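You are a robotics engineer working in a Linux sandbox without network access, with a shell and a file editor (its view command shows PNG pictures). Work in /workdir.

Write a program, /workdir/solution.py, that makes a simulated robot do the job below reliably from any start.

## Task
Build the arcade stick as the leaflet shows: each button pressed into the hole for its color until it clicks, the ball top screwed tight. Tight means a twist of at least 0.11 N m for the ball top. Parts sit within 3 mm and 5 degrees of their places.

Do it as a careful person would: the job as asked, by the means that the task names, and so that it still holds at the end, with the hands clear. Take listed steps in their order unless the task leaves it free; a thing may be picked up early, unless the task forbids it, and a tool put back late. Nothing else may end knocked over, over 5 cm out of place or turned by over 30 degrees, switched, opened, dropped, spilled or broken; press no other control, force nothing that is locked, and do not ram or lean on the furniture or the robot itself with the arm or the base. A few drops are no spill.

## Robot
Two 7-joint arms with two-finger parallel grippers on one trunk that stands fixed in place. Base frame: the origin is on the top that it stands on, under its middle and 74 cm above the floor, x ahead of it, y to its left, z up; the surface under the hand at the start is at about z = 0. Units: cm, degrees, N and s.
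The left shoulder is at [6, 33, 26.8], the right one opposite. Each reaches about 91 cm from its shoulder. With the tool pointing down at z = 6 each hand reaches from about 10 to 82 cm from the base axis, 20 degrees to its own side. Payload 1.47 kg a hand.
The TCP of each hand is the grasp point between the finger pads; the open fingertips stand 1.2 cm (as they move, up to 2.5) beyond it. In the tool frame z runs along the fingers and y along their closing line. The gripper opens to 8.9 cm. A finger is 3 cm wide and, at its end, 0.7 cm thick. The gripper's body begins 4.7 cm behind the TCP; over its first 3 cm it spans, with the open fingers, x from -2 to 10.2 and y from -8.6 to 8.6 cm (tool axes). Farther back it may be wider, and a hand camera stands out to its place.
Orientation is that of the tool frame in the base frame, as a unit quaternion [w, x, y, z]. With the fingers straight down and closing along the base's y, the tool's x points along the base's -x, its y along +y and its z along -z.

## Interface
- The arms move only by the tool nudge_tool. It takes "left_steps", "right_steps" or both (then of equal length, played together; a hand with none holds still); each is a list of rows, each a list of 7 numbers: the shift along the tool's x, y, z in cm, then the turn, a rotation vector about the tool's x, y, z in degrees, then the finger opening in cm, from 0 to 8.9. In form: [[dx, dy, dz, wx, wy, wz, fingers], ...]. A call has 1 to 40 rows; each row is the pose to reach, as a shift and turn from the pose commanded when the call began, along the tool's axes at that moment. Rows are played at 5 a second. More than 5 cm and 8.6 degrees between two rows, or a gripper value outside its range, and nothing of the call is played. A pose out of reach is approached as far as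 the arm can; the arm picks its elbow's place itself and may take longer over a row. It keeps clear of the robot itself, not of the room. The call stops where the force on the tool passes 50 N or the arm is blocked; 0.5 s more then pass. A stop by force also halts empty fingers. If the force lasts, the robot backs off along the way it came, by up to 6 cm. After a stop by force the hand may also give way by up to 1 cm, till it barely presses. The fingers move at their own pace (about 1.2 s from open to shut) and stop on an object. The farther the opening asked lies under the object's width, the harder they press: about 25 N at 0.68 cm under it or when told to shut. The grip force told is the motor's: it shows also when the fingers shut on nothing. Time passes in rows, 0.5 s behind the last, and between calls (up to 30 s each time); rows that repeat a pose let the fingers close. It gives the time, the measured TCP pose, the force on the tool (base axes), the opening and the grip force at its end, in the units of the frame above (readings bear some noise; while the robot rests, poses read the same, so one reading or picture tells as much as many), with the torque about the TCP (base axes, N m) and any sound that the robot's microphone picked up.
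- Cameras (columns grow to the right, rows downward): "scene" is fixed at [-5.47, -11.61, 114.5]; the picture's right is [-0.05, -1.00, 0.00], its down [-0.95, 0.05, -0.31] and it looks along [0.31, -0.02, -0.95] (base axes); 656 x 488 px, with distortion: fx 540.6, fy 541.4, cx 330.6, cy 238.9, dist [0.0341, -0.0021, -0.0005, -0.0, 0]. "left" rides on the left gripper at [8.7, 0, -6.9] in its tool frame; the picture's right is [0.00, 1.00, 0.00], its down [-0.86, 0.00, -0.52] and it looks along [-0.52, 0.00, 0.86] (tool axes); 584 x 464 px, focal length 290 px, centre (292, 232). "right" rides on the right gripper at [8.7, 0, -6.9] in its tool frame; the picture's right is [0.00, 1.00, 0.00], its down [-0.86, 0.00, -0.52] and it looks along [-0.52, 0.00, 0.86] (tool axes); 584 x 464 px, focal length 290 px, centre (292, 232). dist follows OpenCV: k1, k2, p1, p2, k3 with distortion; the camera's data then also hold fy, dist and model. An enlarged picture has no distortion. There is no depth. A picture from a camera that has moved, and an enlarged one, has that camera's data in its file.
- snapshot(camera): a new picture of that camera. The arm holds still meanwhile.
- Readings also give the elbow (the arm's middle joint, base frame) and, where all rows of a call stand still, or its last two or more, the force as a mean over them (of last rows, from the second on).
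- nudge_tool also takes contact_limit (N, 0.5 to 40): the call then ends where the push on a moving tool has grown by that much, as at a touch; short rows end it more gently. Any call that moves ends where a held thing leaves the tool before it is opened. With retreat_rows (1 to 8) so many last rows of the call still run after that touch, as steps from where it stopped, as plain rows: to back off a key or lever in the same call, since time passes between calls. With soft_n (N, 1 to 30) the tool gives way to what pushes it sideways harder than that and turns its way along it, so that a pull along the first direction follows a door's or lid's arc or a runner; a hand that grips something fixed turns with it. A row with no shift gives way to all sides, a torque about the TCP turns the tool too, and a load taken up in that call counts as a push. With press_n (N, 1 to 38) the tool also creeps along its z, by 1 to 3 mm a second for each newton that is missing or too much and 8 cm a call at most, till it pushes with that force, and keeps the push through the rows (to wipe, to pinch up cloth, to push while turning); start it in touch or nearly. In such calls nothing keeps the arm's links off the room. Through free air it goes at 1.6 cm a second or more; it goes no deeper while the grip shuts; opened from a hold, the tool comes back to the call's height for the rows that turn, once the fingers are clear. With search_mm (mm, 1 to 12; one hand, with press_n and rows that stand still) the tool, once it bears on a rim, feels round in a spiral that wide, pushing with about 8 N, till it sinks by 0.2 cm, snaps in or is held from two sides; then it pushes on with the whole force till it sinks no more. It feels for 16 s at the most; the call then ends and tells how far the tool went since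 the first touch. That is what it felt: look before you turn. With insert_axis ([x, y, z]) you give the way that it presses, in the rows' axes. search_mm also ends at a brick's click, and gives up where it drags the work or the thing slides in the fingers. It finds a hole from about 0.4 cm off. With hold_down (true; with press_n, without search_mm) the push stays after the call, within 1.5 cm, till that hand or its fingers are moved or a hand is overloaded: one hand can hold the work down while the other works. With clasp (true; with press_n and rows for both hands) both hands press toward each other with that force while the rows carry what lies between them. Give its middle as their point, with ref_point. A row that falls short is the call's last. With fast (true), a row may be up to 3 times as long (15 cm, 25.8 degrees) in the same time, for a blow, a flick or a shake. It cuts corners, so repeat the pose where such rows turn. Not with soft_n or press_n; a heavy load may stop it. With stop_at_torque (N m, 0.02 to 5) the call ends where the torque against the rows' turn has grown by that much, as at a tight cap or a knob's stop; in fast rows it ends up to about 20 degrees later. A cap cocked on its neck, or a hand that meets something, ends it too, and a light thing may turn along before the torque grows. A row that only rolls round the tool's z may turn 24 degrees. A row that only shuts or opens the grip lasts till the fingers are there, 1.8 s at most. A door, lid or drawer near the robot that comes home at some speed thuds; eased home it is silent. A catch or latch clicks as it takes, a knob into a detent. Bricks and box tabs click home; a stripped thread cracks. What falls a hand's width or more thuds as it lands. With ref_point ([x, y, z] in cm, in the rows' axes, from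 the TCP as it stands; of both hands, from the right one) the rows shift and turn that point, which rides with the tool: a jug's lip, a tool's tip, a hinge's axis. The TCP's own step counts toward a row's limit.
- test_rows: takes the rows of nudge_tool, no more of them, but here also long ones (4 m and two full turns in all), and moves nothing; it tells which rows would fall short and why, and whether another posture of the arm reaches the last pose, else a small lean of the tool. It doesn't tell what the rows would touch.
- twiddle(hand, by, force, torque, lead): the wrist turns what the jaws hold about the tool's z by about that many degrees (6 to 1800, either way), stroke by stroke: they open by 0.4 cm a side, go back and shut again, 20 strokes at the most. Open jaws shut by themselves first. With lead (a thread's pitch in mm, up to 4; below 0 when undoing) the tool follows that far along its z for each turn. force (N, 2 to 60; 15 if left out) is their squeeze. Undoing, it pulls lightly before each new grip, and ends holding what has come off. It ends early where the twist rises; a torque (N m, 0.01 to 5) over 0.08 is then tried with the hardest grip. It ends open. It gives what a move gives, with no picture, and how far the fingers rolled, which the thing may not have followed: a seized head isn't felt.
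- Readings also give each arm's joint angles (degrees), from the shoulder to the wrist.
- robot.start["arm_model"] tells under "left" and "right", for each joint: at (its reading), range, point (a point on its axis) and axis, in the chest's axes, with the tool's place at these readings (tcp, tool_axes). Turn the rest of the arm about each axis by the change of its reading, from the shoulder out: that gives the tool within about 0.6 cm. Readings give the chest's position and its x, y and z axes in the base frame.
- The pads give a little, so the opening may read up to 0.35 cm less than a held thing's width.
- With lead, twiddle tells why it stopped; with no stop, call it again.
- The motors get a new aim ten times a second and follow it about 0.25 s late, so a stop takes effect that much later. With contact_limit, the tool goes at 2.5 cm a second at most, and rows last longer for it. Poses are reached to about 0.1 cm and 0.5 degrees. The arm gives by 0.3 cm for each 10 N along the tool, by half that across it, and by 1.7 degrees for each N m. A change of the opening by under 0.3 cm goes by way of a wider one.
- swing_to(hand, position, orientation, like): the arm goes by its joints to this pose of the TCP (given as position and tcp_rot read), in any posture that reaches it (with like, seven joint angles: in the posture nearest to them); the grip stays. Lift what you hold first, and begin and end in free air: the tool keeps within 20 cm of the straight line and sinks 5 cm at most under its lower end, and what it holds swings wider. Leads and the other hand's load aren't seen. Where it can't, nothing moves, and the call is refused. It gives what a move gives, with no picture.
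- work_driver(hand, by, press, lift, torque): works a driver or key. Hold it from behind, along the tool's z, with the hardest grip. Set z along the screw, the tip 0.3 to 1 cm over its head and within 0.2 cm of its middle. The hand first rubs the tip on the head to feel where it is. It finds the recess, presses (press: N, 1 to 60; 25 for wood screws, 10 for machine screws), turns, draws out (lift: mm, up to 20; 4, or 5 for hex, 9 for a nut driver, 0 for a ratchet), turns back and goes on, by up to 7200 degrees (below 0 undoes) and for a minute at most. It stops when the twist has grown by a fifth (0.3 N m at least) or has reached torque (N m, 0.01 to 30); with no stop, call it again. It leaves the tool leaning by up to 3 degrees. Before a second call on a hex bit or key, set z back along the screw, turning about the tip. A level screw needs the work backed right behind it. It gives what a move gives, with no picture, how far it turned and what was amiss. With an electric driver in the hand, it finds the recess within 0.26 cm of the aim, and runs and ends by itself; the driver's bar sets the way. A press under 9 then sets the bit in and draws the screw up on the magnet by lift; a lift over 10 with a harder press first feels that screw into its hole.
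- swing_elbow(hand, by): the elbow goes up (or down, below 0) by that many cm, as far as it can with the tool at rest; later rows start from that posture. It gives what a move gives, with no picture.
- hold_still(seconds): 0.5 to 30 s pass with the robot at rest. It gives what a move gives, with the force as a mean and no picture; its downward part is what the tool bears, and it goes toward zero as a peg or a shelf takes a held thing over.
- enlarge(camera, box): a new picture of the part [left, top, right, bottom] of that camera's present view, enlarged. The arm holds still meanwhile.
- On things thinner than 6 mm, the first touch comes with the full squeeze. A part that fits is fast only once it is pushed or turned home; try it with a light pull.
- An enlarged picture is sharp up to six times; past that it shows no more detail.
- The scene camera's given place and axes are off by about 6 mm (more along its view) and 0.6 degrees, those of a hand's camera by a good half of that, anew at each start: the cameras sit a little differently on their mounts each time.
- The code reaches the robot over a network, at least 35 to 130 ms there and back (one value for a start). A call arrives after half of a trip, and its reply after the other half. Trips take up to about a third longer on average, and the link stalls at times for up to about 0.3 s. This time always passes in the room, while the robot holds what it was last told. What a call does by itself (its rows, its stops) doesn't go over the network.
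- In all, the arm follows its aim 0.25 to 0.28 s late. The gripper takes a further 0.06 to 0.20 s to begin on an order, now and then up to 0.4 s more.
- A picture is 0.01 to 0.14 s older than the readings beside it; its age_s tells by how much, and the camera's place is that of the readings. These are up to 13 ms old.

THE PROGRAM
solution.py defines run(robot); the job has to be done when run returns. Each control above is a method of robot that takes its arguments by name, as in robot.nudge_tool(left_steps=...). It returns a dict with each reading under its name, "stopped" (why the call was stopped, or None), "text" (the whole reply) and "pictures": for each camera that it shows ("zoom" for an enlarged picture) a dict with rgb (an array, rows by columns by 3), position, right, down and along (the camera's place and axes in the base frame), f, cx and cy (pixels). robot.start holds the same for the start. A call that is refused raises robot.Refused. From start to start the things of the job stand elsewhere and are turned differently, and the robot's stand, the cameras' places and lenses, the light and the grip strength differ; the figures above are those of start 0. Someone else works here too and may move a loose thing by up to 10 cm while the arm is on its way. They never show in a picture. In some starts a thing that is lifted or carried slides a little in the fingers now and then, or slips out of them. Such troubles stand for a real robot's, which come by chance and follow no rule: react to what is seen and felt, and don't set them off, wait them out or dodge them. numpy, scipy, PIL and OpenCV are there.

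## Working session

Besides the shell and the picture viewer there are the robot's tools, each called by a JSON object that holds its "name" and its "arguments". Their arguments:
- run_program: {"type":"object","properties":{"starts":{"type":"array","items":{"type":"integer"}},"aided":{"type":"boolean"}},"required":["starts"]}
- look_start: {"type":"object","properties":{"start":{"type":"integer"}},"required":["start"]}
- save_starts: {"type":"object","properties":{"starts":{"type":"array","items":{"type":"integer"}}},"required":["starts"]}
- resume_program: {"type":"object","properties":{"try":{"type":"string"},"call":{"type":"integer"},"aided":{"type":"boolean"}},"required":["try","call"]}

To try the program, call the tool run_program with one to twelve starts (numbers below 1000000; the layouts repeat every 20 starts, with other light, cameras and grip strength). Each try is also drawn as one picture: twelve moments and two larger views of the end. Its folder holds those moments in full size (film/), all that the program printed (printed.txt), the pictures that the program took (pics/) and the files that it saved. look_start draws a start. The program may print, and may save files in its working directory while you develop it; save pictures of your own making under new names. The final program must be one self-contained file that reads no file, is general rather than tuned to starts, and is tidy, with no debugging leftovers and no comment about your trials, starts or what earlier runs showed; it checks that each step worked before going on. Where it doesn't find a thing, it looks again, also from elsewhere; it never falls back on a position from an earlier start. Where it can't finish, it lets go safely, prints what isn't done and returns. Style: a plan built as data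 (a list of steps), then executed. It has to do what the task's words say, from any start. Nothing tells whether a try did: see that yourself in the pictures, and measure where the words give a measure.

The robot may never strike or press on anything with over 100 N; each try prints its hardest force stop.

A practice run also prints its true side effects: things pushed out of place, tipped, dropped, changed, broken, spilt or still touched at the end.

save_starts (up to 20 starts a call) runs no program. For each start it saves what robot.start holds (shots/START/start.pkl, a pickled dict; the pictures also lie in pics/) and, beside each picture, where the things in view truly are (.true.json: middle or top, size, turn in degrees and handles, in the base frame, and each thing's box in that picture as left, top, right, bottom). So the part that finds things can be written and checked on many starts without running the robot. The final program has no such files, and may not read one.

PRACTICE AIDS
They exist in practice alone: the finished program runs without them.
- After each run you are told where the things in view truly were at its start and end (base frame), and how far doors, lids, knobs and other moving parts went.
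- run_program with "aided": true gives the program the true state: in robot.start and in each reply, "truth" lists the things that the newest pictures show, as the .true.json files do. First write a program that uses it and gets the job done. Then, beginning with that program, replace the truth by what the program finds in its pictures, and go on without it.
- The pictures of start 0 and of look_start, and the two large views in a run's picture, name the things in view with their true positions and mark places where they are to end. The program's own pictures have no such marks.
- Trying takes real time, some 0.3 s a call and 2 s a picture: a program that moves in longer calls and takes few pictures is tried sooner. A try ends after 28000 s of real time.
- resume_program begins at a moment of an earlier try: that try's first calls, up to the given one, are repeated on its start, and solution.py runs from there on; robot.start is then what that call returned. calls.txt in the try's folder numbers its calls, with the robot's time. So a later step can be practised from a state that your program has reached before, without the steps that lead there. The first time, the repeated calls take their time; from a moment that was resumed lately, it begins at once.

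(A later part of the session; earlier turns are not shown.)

View /workdir/pics/a.png

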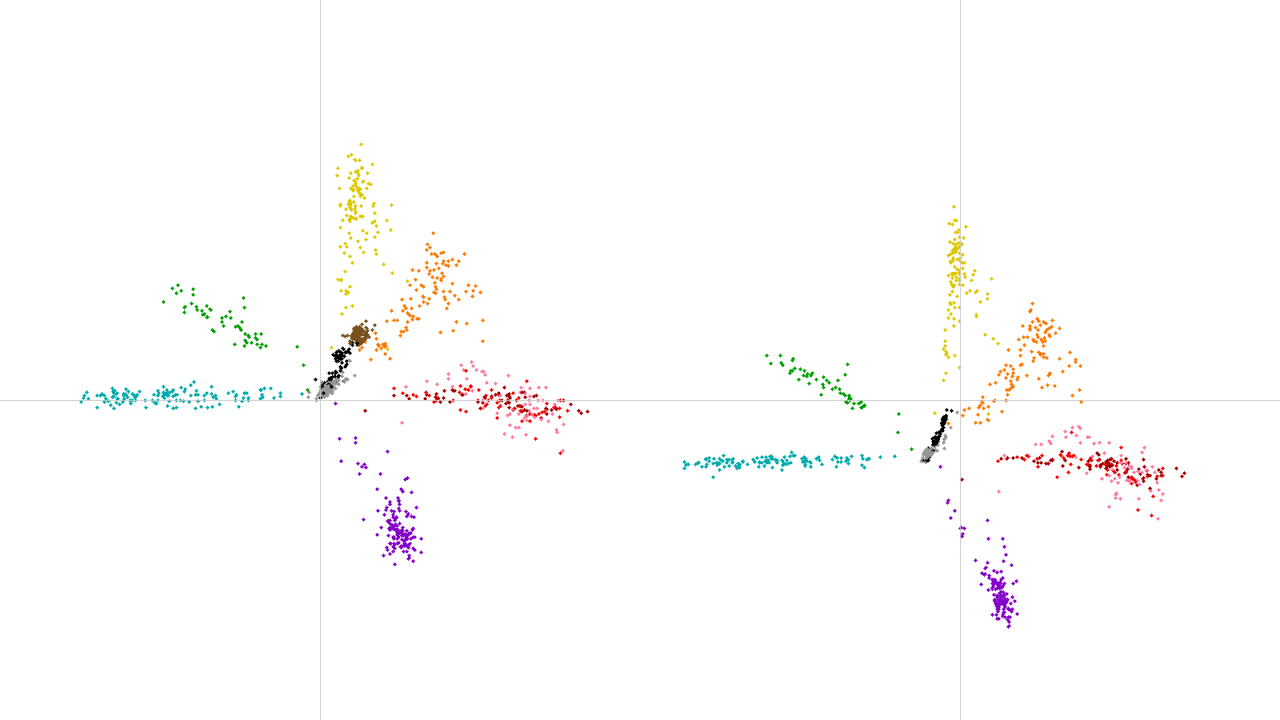

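```bash
cd /workdir; ls; ls src dev runs; cat src/a_head.py; cat src/b_kin.py
```

```text
dev
pics
runs
shots
solution.py
src
start0
survey.py
survey.txt
dev:
colors.py
exp.py
feas.py
feas2.py
fitcase.py
fitcase2.py
fitcase3.py
kin0.py
layouts.pkl
layouts.py
lib0.py
mos.py
ovl.py
ovl2.py
x5.pkl

runs:
002_start1
003_start0
004_start11
005_start5
006_start12
007_start10
008_start10

src:
a_head.py
b_kin.py
"""Builds the arcade stick as its leaflet shows. Units: cm, degrees, N, s."""
import itertools
from dataclasses import dataclass, field

import cv2
import numpy as np
from scipy import ndimage
from scipy.optimize import least_squares
from scipy.spatial.transform import Rotation

UP = np.array([0.0, 0.0, 1.0])
SIDES = ("left", "right")


class Trouble(Exception):
    """A step did not work out; the text says how."""


# ---------------------------------------------------------------- geometry

def unit(v):
    v = np.asarray(v, float)
    return v / np.maximum(np.linalg.norm(v, axis=-1, keepdims=True), 1e-9)


def turn(rotvec):
    return Rotation.from_rotvec(rotvec, degrees=True).as_matrix()


def rotvec(matrix):
    return Rotation.from_matrix(matrix).as_rotvec(degrees=True)


def angle(a, b):
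    return float(np.degrees(np.arccos(np.clip(unit(a) @ unit(b), -1, 1))))


def bearing(v):
    return float(np.degrees(np.arctan2(v[1], v[0])))


def heading(yaw):
    return np.array([np.cos(np.radians(yaw)), np.sin(np.radians(yaw)), 0.0])


def tool_axes(yaw, lean=0.0):
    """Fingers down with the camera towards yaw; a positive lean lifts the camera's side."""
    return turn(UP * yaw) @ turn([0, -lean, 0]) @ np.diag([1.0, -1.0, -1.0])


def chain(a, b, radius, spacing=1.0):
    """Balls (x, y, z, radius) along a line."""
    count = int(np.ceil(np.linalg.norm(np.subtract(b, a)) / (spacing * radius))) + 1
    return np.c_[np.linspace(a, b, count), np.full(count, radius)]


# ---------------------------------------------------------------- the robot's shape

CAMERA_AT = np.array([8.7, 0.0, -6.9])
CAMERA_ALONG = unit([-0.5162, 0.0, 0.8564])
FULL_OPEN = 8.9

# Link, two ends and radius, from the shoulder of the right arm with all joints at zero.
LINK_SHAPES = [
    (0, (0, 0, -24), (0, 0, -12), 4.7), (1, (0, 0, -8), (0, 0, 0), 4.9),
    (2, (0, 7, 0), (0, 7, 7), 5.0), (2, (0, 4, 11), (0, 0, 18), 4.6),
    (3, (0, 0, 22), (5.25, -1, 29.3), 4.6), (4, (5.25, -7, 29.3), (-1, -6, 37), 4.4),
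    (4, (-2, -3, 41), (-2.5, 0, 45), 4.0), (5, (-2.5, 0, 48), (-2.5, 0, 52), 3.9),
    (5, (-2.5, -3, 55), (-2.5, -6, 59), 3.0), (5, (-2.5, -6.5, 61), (-2.5, -6.5, 63.5), 3.4),
    (6, (-2.5, -1, 63.5), (-10.1, 0, 63.5), 4.3), (6, (-10.1, 0, 66), (-10.1, 0, 70), 4.0)]
TRUNK = np.vstack([chain((0, 0, 0), (0, 0, 4), 5.6), chain((-10, 0, 10.5), (5.5, 0, 10.5), 3.0, 0.7),
                   chain((0, 0, 11), (-19, 0, 72), 2.2, 1.5)])


def fingertip(gap):
    """How far the fingertips stand beyond the TCP at this opening."""
    return float(np.sqrt(5.5 ** 2 - (gap / 2 - 0.9) ** 2) - 3.0)


def hand_balls(gap):
    """The gripper with its camera as balls in the tool frame."""
    tip, half = fingertip(gap), gap / 2
    balls = [chain((9.0, 0, -7.0), (9.0, 0, -7.5), 1.9), chain((7.5, 0, -9), (4, 0, -13), 1.0),
             chain((0, 0, -15), (0, 0, -17), 4.4)]
    for s in (-1, 1):
        for x in (-1.15, -0.4, 0.4, 1.15):
            balls.append(chain((x, s * (half + 0.35), tip - 0.35), (x, s * (half + 0.35), tip - 1.0), 0.38, 2))
        for x in (-0.8, 0.8):
            balls.append(chain((x, s * (half + 0.7), tip - 1.7), (x, s * (half + 0.8), tip - 4.5), 0.75, 1.4))
        knuckle = (0, s * (5.0 + 0.22 * gap), -8.3 + 0.22 * gap)
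        balls.append(chain((0, s * (half + 1.4), tip - 5.5), knuckle, 1.6))
        balls.append(chain((0, s * 2.3, -8.3), (0, s * 1.6, -12), 3.3))
    return np.vstack(balls)


def ball_gaps(a, b):
    """The least distance between two sets of balls, for each of a batch."""
    apart = np.linalg.norm(a[..., :, None, :3] - b[..., None, :, :3], axis=-1)
    return (apart - a[..., :, None, 3] - b[..., None, :, 3]).min((-2, -1))


def placed(balls, position, axes):
    """Balls of the tool frame, carried to a batch of tool poses."""
    centres = np.einsum("...ij,kj->...ki", axes, balls[:, :3]) + position[..., None, :]
    return np.concatenate([centres, np.broadcast_to(balls[:, 3:], centres.shape[:-1] + (1,))], -1)


class Arm:
    """Kinematics of one arm, for batches of postures."""

    def __init__(self, start, side):
        model, chest = start["arm_model"][side], np.array(start["chest position"])
        self.mirror = -1 if side == "left" else 1
        self.limits = np.array(model["range"])
        self.axis, self.point = unit(model["axis"]), np.array(model["point"]) + chest
        rot, shift = (a[0] for a in self.links(-np.array([model["at"]])))
        self.axis = np.einsum("kij,kj->ki", rot[:7], self.axis)
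        self.point = np.einsum("kij,kj->ki", rot[:7], self.point) + shift[:7]
        self.tcp = rot[7] @ (np.array(model["tcp"]) + chest) + shift[7]
        self.tool = rot[7] @ np.array(model["tool_axes"]).T
        self.shoulder = self.point[0]
        shapes = [(link, chain(a, b, radius)) for link, a, b, radius in LINK_SHAPES]
        self.link_of = np.concatenate([np.full(len(balls), link) for link, balls in shapes])
        self.balls = np.vstack([balls for _, balls in shapes]) * [1, self.mirror, 1, 1] + [*self.shoulder, 0]

    def links(self, q):
        rot, shift = np.tile(np.eye(3), (len(q), 8, 1, 1)), np.zeros((len(q), 8, 3))
        for k in range(7):
            rot[:, k + 1] = rot[:, k] @ turn(q[:, k, None] * self.axis[k])
            shift[:, k + 1] = shift[:, k] + (rot[:, k] - rot[:, k + 1]) @ self.point[k]
        return rot, shift

    def poses(self, q):
        rot, shift = self.links(q)
        return rot[:, 7] @ self.tcp + shift[:, 7], rot[:, 7] @ self.tool

    def body(self, q):
        rot, shift = self.links(q)
        centres = np.einsum("nkij,kj->nki", rot[:, self.link_of], self.balls[:, :3]) + shift[:, self.link_of]
        return np.concatenate([centres, np.broadcast_to(self.balls[:, 3:], centres.shape[:2] + (1,))], -1)

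    def seeds(self, position, axes, swivel):
        """Elbow-up postures close to the given tool poses."""
        wrist = position - 24.7 * axes[:, :, 2] - self.shoulder
        towards = np.arctan2(wrist[:, 1], wrist[:, 0])
        out, up = np.maximum(np.hypot(wrist[:, 0], wrist[:, 1]) - 7.6, 8), wrist[:, 2]
        reach = np.clip(np.hypot(out, up), 15, 63)
        q2 = 80 - np.degrees(np.arctan2(up, out) + np.arccos((reach ** 2 - 346) / (59.6 * reach)))
        q4 = 203 - np.degrees(np.arccos((2120 - reach ** 2) / 2092))
        camera = np.arctan2(axes[:, 1, 0], axes[:, 0, 0])
        zero = np.zeros(len(position))
        return np.c_[self.mirror * np.degrees(towards), q2, zero + swivel, q4, zero, 180 - q2 - q4,
                     self.mirror * np.degrees(towards - camera)]

    def solve(self, position, axes, q):
        """Postures for tool poses, with the third joint kept as in q; and whether each is good."""
        q, free = np.array(q, float), [0, 1, 3, 4, 5, 6]
        for _ in range(14):
            rot, shift = self.links(q)
            tcp = rot[:, 7] @ self.tcp + shift[:, 7]
            twist = np.radians(rotvec(axes @ np.swapaxes(rot[:, 7] @ self.tool, 1, 2)))
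            error = np.c_[position - tcp, 20 * twist]
            axis = np.einsum("nkij,kj->nki", rot[:, free], self.axis[free])
            point = np.einsum("nkij,kj->nki", rot[:, free], self.point[free]) + shift[:, free]
            jac = np.concatenate([np.cross(axis, tcp[:, None] - point), 20 * axis], -1)
            step = np.linalg.solve(jac @ np.swapaxes(jac, 1, 2) + 0.5 * np.eye(6), jac @ error[..., None])[..., 0]
            q[:, free] += np.degrees(step / np.maximum(1, np.abs(step).max(1, keepdims=True) / 0.5))
        q[:, [0, 4, 6]] = (q[:, [0, 4, 6]] + 180) % 360 - 180
        within = ((q > self.limits[:, 0] + 3) & (q < self.limits[:, 1] - 3)).all(1)
        return q, within & (np.linalg.norm(error, axis=1) < 0.1)

    def self_clearance(self, q, hand):
        """The room between the arm's far end, the arm's root and the trunk."""
        body, gripper = self.body(q), placed(hand[hand[:, 3] > 0.5], *self.poses(q))
        far = np.concatenate([body[:, self.link_of >= 5], gripper], 1)
        return np.minimum.reduce([ball_gaps(far, body[:, self.link_of <= 2]),
                                  ball_gaps(gripper, body[:, np.isin(self.link_of, (3, 4))]),
                                  ball_gaps(np.concatenate([body[:, self.link_of >= 2], gripper], 1), TRUNK)])
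```

```bash
cd /workdir; cat dev/exp.py; cat dev/mos.py; cat dev/lib0.py; cat dev/layouts.py
```

```text
import pickle,time
np.set_printoptions(precision=2,suppress=True,linewidth=200)
def quat(R):
    q=Rotation.from_matrix(R).as_quat(); return [float(q[3]),*map(float,q[:3])]
def proj(pic,P):
    d=np.asarray(P,float)-pic['position']; z=d@pic['along']
    return np.stack([pic['cx']+pic['f']*(d@pic['right'])/z,pic['cy']+pic['f']*(d@pic['down'])/z],-1)
class H:
    def __init__(s,robot,side):
        s.r=robot; s.h=side; s.A=Arm(robot.start,side); s.last=robot.start; s.g=s.last[side+'_finger_gap']; s.sync()
    def meas(s):
        q=s.last[s.h+'_tcp_rot']; return np.array(s.last[s.h+'_position']),Rotation.from_quat([*q[1:],q[0]]).as_matrix()
    def sync(s): s.p,s.R=s.meas()
    def show(s,tag):
        L=s.last;h=s.h
        print(tag,L['time'],L[h+'_position'],'F',L.get(h+'_mean force',L[h+'_contact_force']),'M',L[h+'_moment'],'g',L[h+'_finger_gap'],L[h+'_gripper_force'],(L['stopped'] or '')[:70],{k:v for k,v in L.items() if k not in s.r.start and 'stopped in' not in k and 'allow' not in k and 'mean' not in k} or '')
    def swing(s,p,R):
        p=np.array(p,float); q,ok=s.A.solve(p[None],R[None],s.A.seeds(p[None],R[None],0))
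        s.last=s.r.swing_to(hand=s.h,position=p.tolist(),orientation=quat(R),like=q[0].tolist()); s.p,s.R=p,R
    def line(s,p=None,R=None,g=None,step=4.5,hold=1,tag=None,**kw):
        p=s.p if p is None else np.array(p,float); R=s.R if R is None else R
        if g is not None: s.g=g
        d=s.R.T@(p-s.p); w=rotvec(s.R.T@R); n=int(max(1,np.ceil(np.linalg.norm(d)/step),np.ceil(np.linalg.norm(w)/8)))
        rows=[[*map(float,d*k/n),*map(float,w*k/n),float(s.g)] for k in range(1,n+1)]
        s.last=s.r.nudge_tool(**{s.h+'_steps':rows+rows[-1:]*hold},**kw); s.p,s.R=p,R
        if s.last['stopped'] or 'press_n' in kw: s.p=s.meas()[0]
        if tag: s.show(tag)
    def truth(s,name,near=None,cam=None):
        r=s.r.snapshot(camera=cam or s.h); s.pic=r['pictures'][cam or s.h]
        T=[t for t in r['truth'] if name in t['name']]
        if near is not None: T.sort(key=lambda t:np.linalg.norm(np.array(t['centre'][:2])-near[:2]))
        if T: print('   truth',T[0]['name'],T[0]['centre'],T[0]['tilt'],T[0]['yaw']); return np.array(T[0]['centre'])
    def zoom(s,P,half,name):
        u,v=proj(s.pic,P); k=half*584/464
        z=s.r.enlarge(camera=s.h,box=[int(u-k),int(v-half),int(u+k),int(v+half)])['pictures']['zoom']; pickle.dump(z,open(name+'.pkl','wb'))
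HOLES=np.array([[u,v] for row in ([6.7]*4,[.4,1.7,1.7,1.1],[-3.8,-2.5,-2.5,-3.1]) for u,v in zip(row,[.6,-3.3,-7.2,-11.1])])
import sys,cv2,numpy as np,pickle
def mosaic(ims,cols,out='pics/a.png',scale=1.0):
    h=max(i.shape[0] for i in ims); w=max(i.shape[1] for i in ims)
    ims=[np.pad(i,((0,h-i.shape[0]),(0,w-i.shape[1]),(0,0))) for i in ims]
    while len(ims)%cols: ims.append(np.zeros_like(ims[0]))
    m=np.vstack([np.hstack(ims[i:i+cols]) for i in range(0,len(ims),cols)])
    if scale!=1: m=cv2.resize(m,None,fx=scale,fy=scale,interpolation=cv2.INTER_AREA if scale<1 else cv2.INTER_CUBIC)
    cv2.imwrite(out,m[...,::-1])
if __name__=='__main__':
    cols=int(sys.argv[1]); sc=float(sys.argv[2])
    mosaic([pickle.load(open(f,'rb'))['rgb'] if f.endswith('pkl') else cv2.imread(f)[...,::-1] for f in sys.argv[3:]],cols,scale=sc)
import numpy as np, cv2, pickle
from scipy.spatial.transform import Rotation as Rot
DOWN=np.array([[-1.,0,0],[0,1,0],[0,0,-1]])
def rz(d): return Rot.from_euler('z',d,degrees=True).as_matrix()
def ry(d): return Rot.from_euler('y',d,degrees=True).as_matrix()
def rx(d): return Rot.from_euler('x',d,degrees=True).as_matrix()
class B:
    def __init__(s,robot):
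        s.r=robot; s.last=robot.start; s.gap={'left':8.9,'right':8.9}; s.n=0
    def pose(s,h):
        q=s.last[h+'_tcp_rot']
        return np.array(s.last[h+'_position'],float),Rot.from_quat([q[1],q[2],q[3],q[0]]).as_matrix()
    def rows(s,h,p,R,g,step=4.5,ang=8):
        p0,R0=s.pose(h)
        d=R0.T@(np.array(p)-p0); w=Rot.from_matrix(R0.T@R).as_rotvec(degrees=True)
        n=int(max(1,np.ceil(np.linalg.norm(d)/step),np.ceil(np.linalg.norm(w)/ang)))
        return [[*map(float,d*k/n),*map(float,w*k/n),float(g)] for k in range(1,n+1)]
    def move(s,h,p=None,R=None,g=None,step=4.5,ang=8,hold=0,**kw):
        p0,R0=s.pose(h)
        if p is None:p=p0
        if R is None:R=R0
        if g is not None:s.gap[h]=g
        rows=s.rows(h,p,R,s.gap[h],step,ang); rows+=rows[-1:]*hold
        s.last=s.r.nudge_tool(**{h+'_steps':rows},**kw)
        s.show(h,p)
        return s.last
    def show(s,h,p=None):
        L=s.last
        print(f"t={L['time']}",h,'aim',None if p is None else np.round(p,2),'at',L[h+'_position'],'q',L[h+'_tcp_rot'],'F',L[h+'_contact_force'],'M',L[h+'_moment'],'gap',L[h+'_finger_gap'],L[h+'_gripper_force'],'J',L[h+'_joint angles'],'stop',L['stopped'],{k:v for k,v in L.items() if k not in s.r.start and k!='truth'})
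    def snap(s,c,name=None):
        p=s.r.snapshot(camera=c)['pictures'][c]
        if name: pickle.dump(p,open(name+'.pkl','wb'))
        return p
    def zoom(s,c,box,name=None):
        p=s.r.enlarge(camera=c,box=[int(b) for b in box])['pictures']['zoom']
        if name: pickle.dump(p,open(name+'.pkl','wb'))
        return p
def proj(pic,P):
    d=np.asarray(P,float)-pic['position']; z=d@pic['along']
    return np.stack([pic['cx']+pic['f']*(d@pic['right'])/z,pic['cy']+pic['f']*(d@pic['down'])/z],-1)
def quat(R):
    q=Rot.from_matrix(R).as_quat(); return [float(q[3]),*map(float,q[:3])]
CAMP=np.array([8.7,0,-6.9]); CAMA=np.array([-.5162,0,.8564])
def view_pose(target,dist,yaw,tilt):
    R=rz(yaw)@ry(tilt)@DOWN
    return np.array(target,float)-R@(CAMP+CAMA*dist),R
def zoom_at(b,h,pic,P,half,name=None):
    u,v=proj(pic,P); return b.zoom(h,[u-half*584/464,v-half,u+half*584/464,v+half],name)
import json,pickle,numpy as np
L={}
for s in range(20):
    T={}
    for c in ['scene','left','right']:
        for t in json.load(open(f'shots/{s}/pics/000_{c}.true.json'))['things']:
            T[(t['name'],tuple(t.get('centre',())))]=t
    L[s]=list(T.values())
pickle.dump(L,open('dev/layouts.pkl','wb'))
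for s in range(20):
    case=[t for t in L[s] if 'case' in t['name']][0]['centre']
    P=[t for t in L[s] if any(k in t['name'] for k in('button','ball','cover','washer')) and 'board' not in t['name']]
    out=[]
    for t in P:
        c=np.array(t['centre'][:2]); 
        dl=np.linalg.norm(c-[6,33]); dr=np.linalg.norm(c-[6,-33]); dp=np.linalg.norm(c)
        e=np.maximum(np.abs(c-case[:2])-[9.5,14],0); dc=np.linalg.norm(e)
        dn=min(np.linalg.norm(c-u['centre'][:2]) for u in P if u is not t)
        f=[]
        if dl<20:f.append(f'L{dl:.0f}')
        if dr<20:f.append(f'R{dr:.0f}')
        if dp<15:f.append(f'P{dp:.0f}')
        if dc<5:f.append(f'C{dc:.1f}')
        if dn<5.5:f.append(f'N{dn:.1f}')
        if t['tilt']:f.append(f"T{t['tilt']}")
        if f: out.append(t['name'].replace(' button','').replace('small ','s').replace('big ','B')+str(tuple(t['centre'][:2])).replace(' ','')+','.join(f))
    print(s,len(P),case[:2],'; '.join(out))
names={(t['name'],str(t.get('size'))) for s in L for t in L[s]}
print(names)
```

```bash
cd /workdir; python3 dev/layouts.py; cat dev/fitcase3.py; cat dev/colors.py; ls runs/003_start0 runs/005_start5 runs/007_start10 runs/008_start10; python3 -c "
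import pickle
L=pickle.load(open('dev/layouts.pkl','rb'))
for t in L[0]: print(t)"
```

```text
0 15 [26.5, -15.0] shaft cover(5.9,14.5)L19; Bteal(7.1,-44.9)R12; swhite(38.6,2.3)C4.2,N5.2,T83; sred(39.4,-2.8)C3.4,N5.2; sgreen(19.0,29.8)L13
1 15 [26.5, -15.0] shaft cover(38.3,12.7)T90; ball top(12.4,1.5)P12; Borange(8.8,-24.6)R9; Byellow(36.2,-54.4)T24; Byellow(38.0,-45.9)T23; Bteal(8.4,-44.7)R12; Borange(27.8,-56.1)T83; swhite(8.4,11.2)P14; sgreen(12.8,-6.3)P14,C4.2
2 14 [31.5, 0.0] shaft cover(44.6,1.2)C3.6; Bpurple(11.7,-14.0)R20; Bteal(15.2,-39.3)R11; sred(5.5,12.2)P13
3 15 [31.5, 0.0] shaft cover(16.7,15.0)N2.3; Bteal(23.9,-37.6)R18; sred(16.3,28.6)L11; sgreen(20.8,43.8)L18; swhite(19.0,15.3)C3.3,N2.3,T83
4 12 [26.5, -15.0] Borange(20.0,-36.5)R14; Bpurple(8.3,-49.9)R17; sgreen(13.6,21.3)L14
5 15 [31.5, 0.0] shaft cover(42.3,29.9)N5.4; ball top(18.9,20.7)L18; Bteal(26.5,-41.1)T83; Byellow(10.8,-24.6)R10; sgreen(13.9,27.6)L10; swhite(47.4,28.2)N5.4
6 14 [31.5, 20.0] ball top(17.7,45.8)L17
7 13 [31.5, -20.0] shaft cover(45.0,-1.6)N4.8; Bteal(16.4,-30.2)R11; Borange(12.2,-49.2)R17; sred(44.8,-6.4)C3.8,N4.8; swhite(16.1,20.2)L16
8 15 [31.5, 0.0] shaft cover(45.1,16.3)C4.7; Bteal(9.3,-17.6)R16; Byellow(16.1,-30.1)R11; Bteal(18.2,-42.8)R16; swhite(18.1,32.3)L12; swhite(9.2,21.8)L12
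9 15 [31.5, -20.0] ball top(22.3,23.9)L19; Borange(16.8,-41.9)R14; sgreen(10.1,-5.4)P11; swhite(43.5,-1.9)C4.8
10 15 [31.5, -10.0] Bteal(11.2,-42.6)R11; Bpurple(15.7,-28.5)R11; Borange(17.2,-19.7)R17,C4.8; swhite(24.1,31.2)L18; sred(17.8,23.4)L15; sgreen(10.4,5.9)P12
11 14 [31.5, -10.0] shaft cover(23.3,34.6)L17; Borange(17.7,-40.9)R14; Bpurple(10.3,-41.6)R10; sgreen(11.7,25.9)L9
12 15 [31.5, 0.0] shaft cover(19.9,21.3)L18,N5.5,T90; ball top(16.9,33.1)L11; sgreen(14.5,22.3)L14,N5.5
13 13 [31.5, -10.0] shaft cover(17.7,19.3)L18; ball top(19.0,25.5)L15; Borange(16.7,-17.0)R19,N5.4; Bteal(24.4,-50.1)T83; sred(17.5,-1.8)C4.5; sgreen(16.2,-11.6)N5.4
14 13 [31.5, 0.0] shaft cover(45.9,12.9)C4.9; Bteal(25.3,-34.8)R19; Bteal(14.7,-39.4)R11; sgreen(17.8,23.9)L15
15 15 [31.5, -20.0] shaft cover(8.8,10.6)P14; Bteal(9.8,-52.4)R20; Borange(37.1,-60.2)T83; Bpurple(11.1,-43.2)R11; sred(9.8,-5.9)P11
16 12 [31.5, 20.0] shaft cover(42.7,36.9)C3.4; ball top(52.2,47.7)T55; sred(14.8,38.2)L10; sgreen(17.4,21.9)L16,C4.6; swhite(15.8,50.3)L20
17 14 [31.5, 0.0] shaft cover(17.8,15.8)C4.6; ball top(16.7,21.3)L16; Borange(14.2,-25.6)R11; swhite(18.0,34.0)L12
18 15 [31.5, 20.0] shaft cover(41.4,36.2)C2.2; Borange(9.6,3.4)P10; Borange(13.2,-15.3)R19; swhite(15.7,16.3)L19; sred(15.9,36.3)L10; sgreen(44.7,44.7)T83
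19 15 [31.5, 0.0] shaft cover(17.5,40.6)L14; ball top(43.9,17.2)C4.3; Byellow(17.3,-26.2)R13; Byellow(17.1,-12.1)C4.9; swhite(16.9,24.9)L14,T83; sred(18.5,34.6)L13
{('leaflet', '[42.0, 19.3, 26.5]'), ('stick parts board', '[20.0, 20.0, 2.3]'), ('big orange button', '[3.4, 3.4, 2.8]'), ('big purple button', '[3.4, 3.4, 2.8]'), ('big yellow button', '[3.4, 3.4, 2.8]'), ('arcade stick case', '[28.0, 19.0, 9.3]'), ('blue dish towel', 'None'), ('big button board', '[20.0, 20.0, 0.9]'), ('dust washer', '[3.8, 3.6, 0.2]'), ('small white button', '[2.8, 2.8, 2.8]'), ('small red button', '[2.8, 2.8, 2.8]'), ('small green button', '[2.8, 2.8, 2.8]'), ('big teal button', '[3.4, 3.4, 2.8]'), ('shaft cover', '[1.4, 1.3, 2.6]'), ('ball top', '[3.5, 3.5, 3.3]')}
import sys,pickle,numpy as np,cv2
sys.path.insert(0,'dev')
from lib0 import *
from mos import *
from scipy.optimize import least_squares
from scipy.ndimage import map_coordinates,gaussian_filter,gaussian_filter1d
D=pickle.load(open('runs/005_start5/case.pkl','rb'))
pics=[r['pictures']['right'] for r in D]
H0=np.array([[6.8,.65],[6.8,-3.25],[6.8,-7.2],[6.8,-11.15],[.45,.65],[1.7,-3.25],[1.7,-7.2],[1.1,-11.15],[-3.75,.65],[-2.5,-3.25],[-2.5,-7.2],[-3.15,-11.15]])
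H0=np.array([[u,v] for row in ([6.7]*4,[.4,1.7,1.7,1.1],[-3.8,-2.5,-2.5,-3.1]) for u,v in zip(row,[.6,-3.3,-7.2,-11.1])])
def cam(p,x):
    A=np.stack([p['right'],p['down'],p['along']],1); U,_,V=np.linalg.svd(A); A=U@V
    A2=A@Rot.from_rotvec(x[3:6],degrees=True).as_matrix()
    return dict(position=p['position']+A@x[:3],right=A2[:,0],down=A2[:,1],along=A2[:,2],f=p['f']*(1+x[6]*FF),cx=p['cx']-.5,cy=p['cy']-.5)
FF=float(sys.argv[2]);GAM=float(sys.argv[1]);GAIN=GAM**2
th=np.arange(48)*np.pi/24
def model(x):
    z=x[7]; r=[x[8]]*4+[x[9]]*8; H=H0; o=x[34:38]; s=x[38:44]
    P=[];N=[]
    for h,rr in zip(H,r):
        n=np.c_[np.cos(th),np.sin(th)]; P.append(h+rr*n); N.append(n)
    t=np.linspace(-.9,.9,30)
    for k,(ax,sg) in enumerate([(0,1),(0,-1),(1,1),(1,-1)]):
        p=np.zeros((30,2)); p[:,ax]=o[k]; p[:,1-ax]=t*(14 if ax==0 else 9.5); n=np.zeros((30,2)); n[:,ax]=sg; P.append(p);N.append(n)
    for k in range(6):
        p=np.c_[np.full(30,s[k]),t*14]; n=np.zeros((30,2)); n[:,0]=(-1,1)[k%2]; P.append(p);N.append(n)
    P=np.vstack(P)@rz(x[12])[:2,:2].T;N=np.vstack(N)
    return np.c_[P+[31.5,0]+x[10:12],z+P@x[13:15]*.01],np.c_[N,np.zeros(len(N))]
x=np.r_[np.zeros(7),5.5,1.2,1.5,np.zeros(24),9.5,-9.5,14,-14,-7,-7.4,-7.6,-8,-8.2,-8.6]
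for it,rng in enumerate([3,2,1.5,1.5]):
    obs=[]
    P,N=model(x)
    for p in pics:
        c=cam(p,x); uv=proj(c,P); T=np.cross([0,0,1],N); t=proj(c,P+.01*T)-uv; n=np.c_[t[:,1],-t[:,0]]; n/=np.linalg.norm(n,axis=1)[:,None]
        n*=np.sign(((proj(c,P+.01*N)-uv)*n).sum(1))[:,None]
        s=np.arange(-rng-1,rng+1.01,.25)
        g=(p['rgb'].astype(float).max(2)/255)**GAM*255*GAIN
        Q=uv[:,None]+s[None,:,None]*n[:,None]
        pr=map_coordinates(g,[Q[...,1],Q[...,0]],order=3,mode='nearest')
        d=gaussian_filter1d(pr,2,axis=1,order=1,mode='nearest')*4
        d=d[:,4:-4]; k=d.argmax(1); ok=(k>0)&(k<d.shape[1]-1); k=np.clip(k,1,d.shape[1]-2); i=np.arange(len(k))
        a,b_,c_=d[i,k-1],d[i,k],d[i,k+1]; off=s[4+k]+.25*.5*(a-c_)/(a-2*b_+c_-1e-9)
        ok&=(b_>6)&(uv[:,0]>3)&(uv[:,0]<580)&(uv[:,1]>3)&(uv[:,1]<460)
        obs.append((ok,uv+off[:,None]*n,n))
    def res(x):
        P,N=model(x)
        return np.concatenate([((proj(cam(p,x),P[ok])-q[ok])*n[ok]).sum(1) for p,(ok,q,n) in zip(pics,obs)]+[x[15:34],x[6:7]*.1])
    r=least_squares(res,x,loss='cauchy',f_scale=.2); x=r.x
    print(len(r.fun),np.median(np.abs(r.fun)))
np.set_printoptions(precision=3,suppress=True)
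print(x[:7],x[7:10]);print(x[10:15],x[34:])
print('sd',np.sqrt(np.diag(np.linalg.inv(r.jac.T@r.jac)))[:10]*.2)
k=0
for p,(ok,q,n) in zip(pics,obs):
    e=r.fun[k:k+ok.sum()];k+=ok.sum(); g=np.abs(e)<.5
    print(np.linalg.lstsq(np.c_[n[ok][g],np.ones(g.sum())],e[g],rcond=None)[0])
pickle.dump(x,open('dev/x5.pkl','wb'))
import sys,json,pickle,numpy as np,cv2
sys.path.insert(0,'dev')
from lib0 import proj
from mos import *
def chroma(rgb):
    l=np.log(rgb.astype(np.float32)+10)
    return np.stack([l[...,0]-l[...,1],l[...,1]-l[...,2]],-1)
col=dict(teal=(0,170,170),orange=(255,120,0),yellow=(220,200,0),purple=(130,0,200),green=(0,160,0),red=(255,0,0),white=(150,150,150),washer=(0,0,0),ball=(160,0,0),cover=(255,120,160))
can=np.full((900,1600,3),255,np.uint8); W=[]
S={k:[] for k in col}
def put(c,color,ox,r=2): cv2.circle(can,(int(ox+400+c[0]*250),int(500-c[1]*250)),r,color,-1)
for s in range(40):
    d=pickle.load(open(f'shots/{s}/start.pkl','rb'))
    for c,p in d['pictures'].items():
        im=cv2.GaussianBlur(p['rgb'],(0,0),.8); C=chroma(im)
        hsv=cv2.cvtColor(im,cv2.COLOR_RGB2HSV); m=(hsv[...,0]>8)&(hsv[...,0]<26)&(hsv[...,1]>90)&(hsv[...,2]>70)
        if m.mean()<.05: continue
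        w=np.median(C[m],0); W.append([*w,np.median(im[m][:,1])]); put(w,(120,80,30),0)
        for t in json.load(open(f'shots/{s}/pics/000_{c}.true.json'))['things']:
            k=[k for k in col if k in t['name']]
            if not k or 'box' not in t: continue
            l,tp,r,b=t['box']; u,v=(l+r)//2,(tp+b)//2
            x=np.median(C[max(v-2,0):v+3,max(u-2,0):u+3].reshape(-1,2),0)
            put(x,col[k[0]],0); put(x-w,col[k[0]],800); S[k[0]].append([*(x-w),np.log((im[v,u].max()+10.)/(np.median(im[m][:,0])+10))])
np.set_printoptions(precision=2,suppress=True)
print('wood',np.percentile(W,[0,5,50,95,100],axis=0).T)
for k in S: print(k,np.percentile(S[k],[5,50,95],axis=0).T.round(2).tolist())
for ox in (0,800): cv2.line(can,(ox,500),(ox+800,500),(200,200,200)); cv2.line(can,(ox+400,0),(ox+400,900),(200,200,200))
mosaic([can],1,scale=.8)
runs/003_start0:
board.pkl
calls.txt
case.pkl
case2.pkl
film
film.png
leaf.pkl
leafz.pkl
pics
printed.txt
solution.py

runs/005_start5:
calls.txt
case.pkl
cover.pkl
film
film.png
fing0.pkl
fing1.3.pkl
fing3.3.pkl
fing5.0.pkl
fing8.9.pkl
grip.pkl
peg.pkl
pics
printed.txt
shaft.pkl
side.pkl
side2.pkl
solution.py
washer.pkl
white.pkl

runs/007_start10:
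calls.txt
film
film.png
held0.pkl
held1.pkl
held2.pkl
held3.pkl
pics
printed.txt
sit0.pkl
sit1.pkl
sit2.pkl
sit3.pkl
solution.py

runs/008_start10:
ball.pkl
ball2.pkl
ball3.pkl
ball4.pkl
calls.txt
cover.pkl
cover2.pkl
film
film.png
pics
printed.txt
solution.py
washer.pkl
washer2.pkl
{'name': 'arcade stick case', 'centre': [26.5, -15.0, 4.7], 'size': [28.0, 19.0, 9.3], 'yaw': -90.0, 'tilt': 0, 'foot_top_z': [0.0, 9.3], 'box': [567, 283, 584, 324]}
{'name': 'dust washer', 'centre': [26.5, 6.5, 1.9], 'size': [3.8, 3.6, 0.2], 'yaw': -90.0, 'tilt': 0, 'foot_top_z': [1.8, 2.0]}
{'name': 'shaft cover', 'centre': [5.9, 14.5, 1.3], 'size': [1.4, 1.3, 2.6], 'yaw': 58.0, 'tilt': 0, 'foot_top_z': [0.0, 2.6]}
{'name': 'ball top', 'centre': [26.0, 26.4, 1.7], 'size': [3.5, 3.5, 3.3], 'yaw': 122.0, 'tilt': 0, 'foot_top_z': [0.0, 3.3]}
{'name': 'big teal button', 'centre': [45.7, -43.5, 1.4], 'size': [3.4, 3.4, 2.8], 'yaw': 111.0, 'tilt': 0, 'foot_top_z': [0.0, 2.8]}
{'name': 'big orange button', 'centre': [32.3, -43.4, 2.3], 'size': [3.4, 3.4, 2.8], 'yaw': 36.0, 'tilt': 0, 'foot_top_z': [0.9, 3.7], 'box': [477, 286, 507, 311]}
{'name': 'big yellow button', 'centre': [30.8, -56.5, 1.4], 'size': [3.4, 3.4, 2.8], 'yaw': -75.0, 'tilt': 0, 'foot_top_z': [0.0, 2.8], 'box': [391, 274, 415, 299]}
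{'name': 'big purple button', 'centre': [38.2, -43.1, 1.4], 'size': [3.4, 3.4, 2.8], 'yaw': -116.0, 'tilt': 0, 'foot_top_z': [0.0, 2.8], 'box': [464, 311, 491, 333]}
{'name': 'big yellow button', 'centre': [25.3, -47.9, 2.3], 'size': [3.4, 3.4, 2.8], 'yaw': -46.0, 'tilt': 0, 'foot_top_z': [0.9, 3.7], 'box': [461, 247, 493, 275]}
{'name': 'big purple button', 'centre': [39.0, -59.4, 1.4], 'size': [3.4, 3.4, 2.8], 'yaw': -97.0, 'tilt': 0, 'foot_top_z': [0.0, 2.8], 'box': [365, 313, 388, 336]}
{'name': 'big teal button', 'centre': [7.1, -44.9, 1.4], 'size': [3.4, 3.4, 2.8], 'yaw': -65.0, 'tilt': 0, 'foot_top_z': [0.0, 2.8], 'box': [532, 103, 579, 138]}
{'name': 'big orange button', 'centre': [24.6, -58.8, 1.4], 'size': [3.4, 3.4, 2.8], 'yaw': -106.0, 'tilt': 0, 'foot_top_z': [0.0, 2.8], 'box': [383, 239, 410, 266]}
{'name': 'small white button', 'centre': [38.6, 2.3, 1.3], 'size': [2.8, 2.8, 2.8], 'yaw': -117.0, 'tilt': 83, 'foot_top_z': [-0.6, 3.2]}
{'name': 'small red button', 'centre': [39.4, -2.8, 1.4], 'size': [2.8, 2.8, 2.8], 'yaw': -77.0, 'tilt': 0, 'foot_top_z': [0.0, 2.8]}
{'name': 'small green button', 'centre': [19.0, 29.8, 1.4], 'size': [2.8, 2.8, 2.8], 'yaw': 147.0, 'tilt': 0, 'foot_top_z': [0.0, 2.8]}
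{'name': 'small white button', 'centre': [38.5, 13.6, 1.4], 'size': [2.8, 2.8, 2.8], 'yaw': 125.0, 'tilt': 0, 'foot_top_z': [0.0, 2.8]}
```

```bash
cd /workdir; python3 dev/mos.py 2 1 runs/003_start0/leaf.pkl runs/003_start0/leafz.pkl runs/003_start0/board.pkl $(ls runs/003_start0/case*.pkl | head -1)
```

```text
(no output)
```

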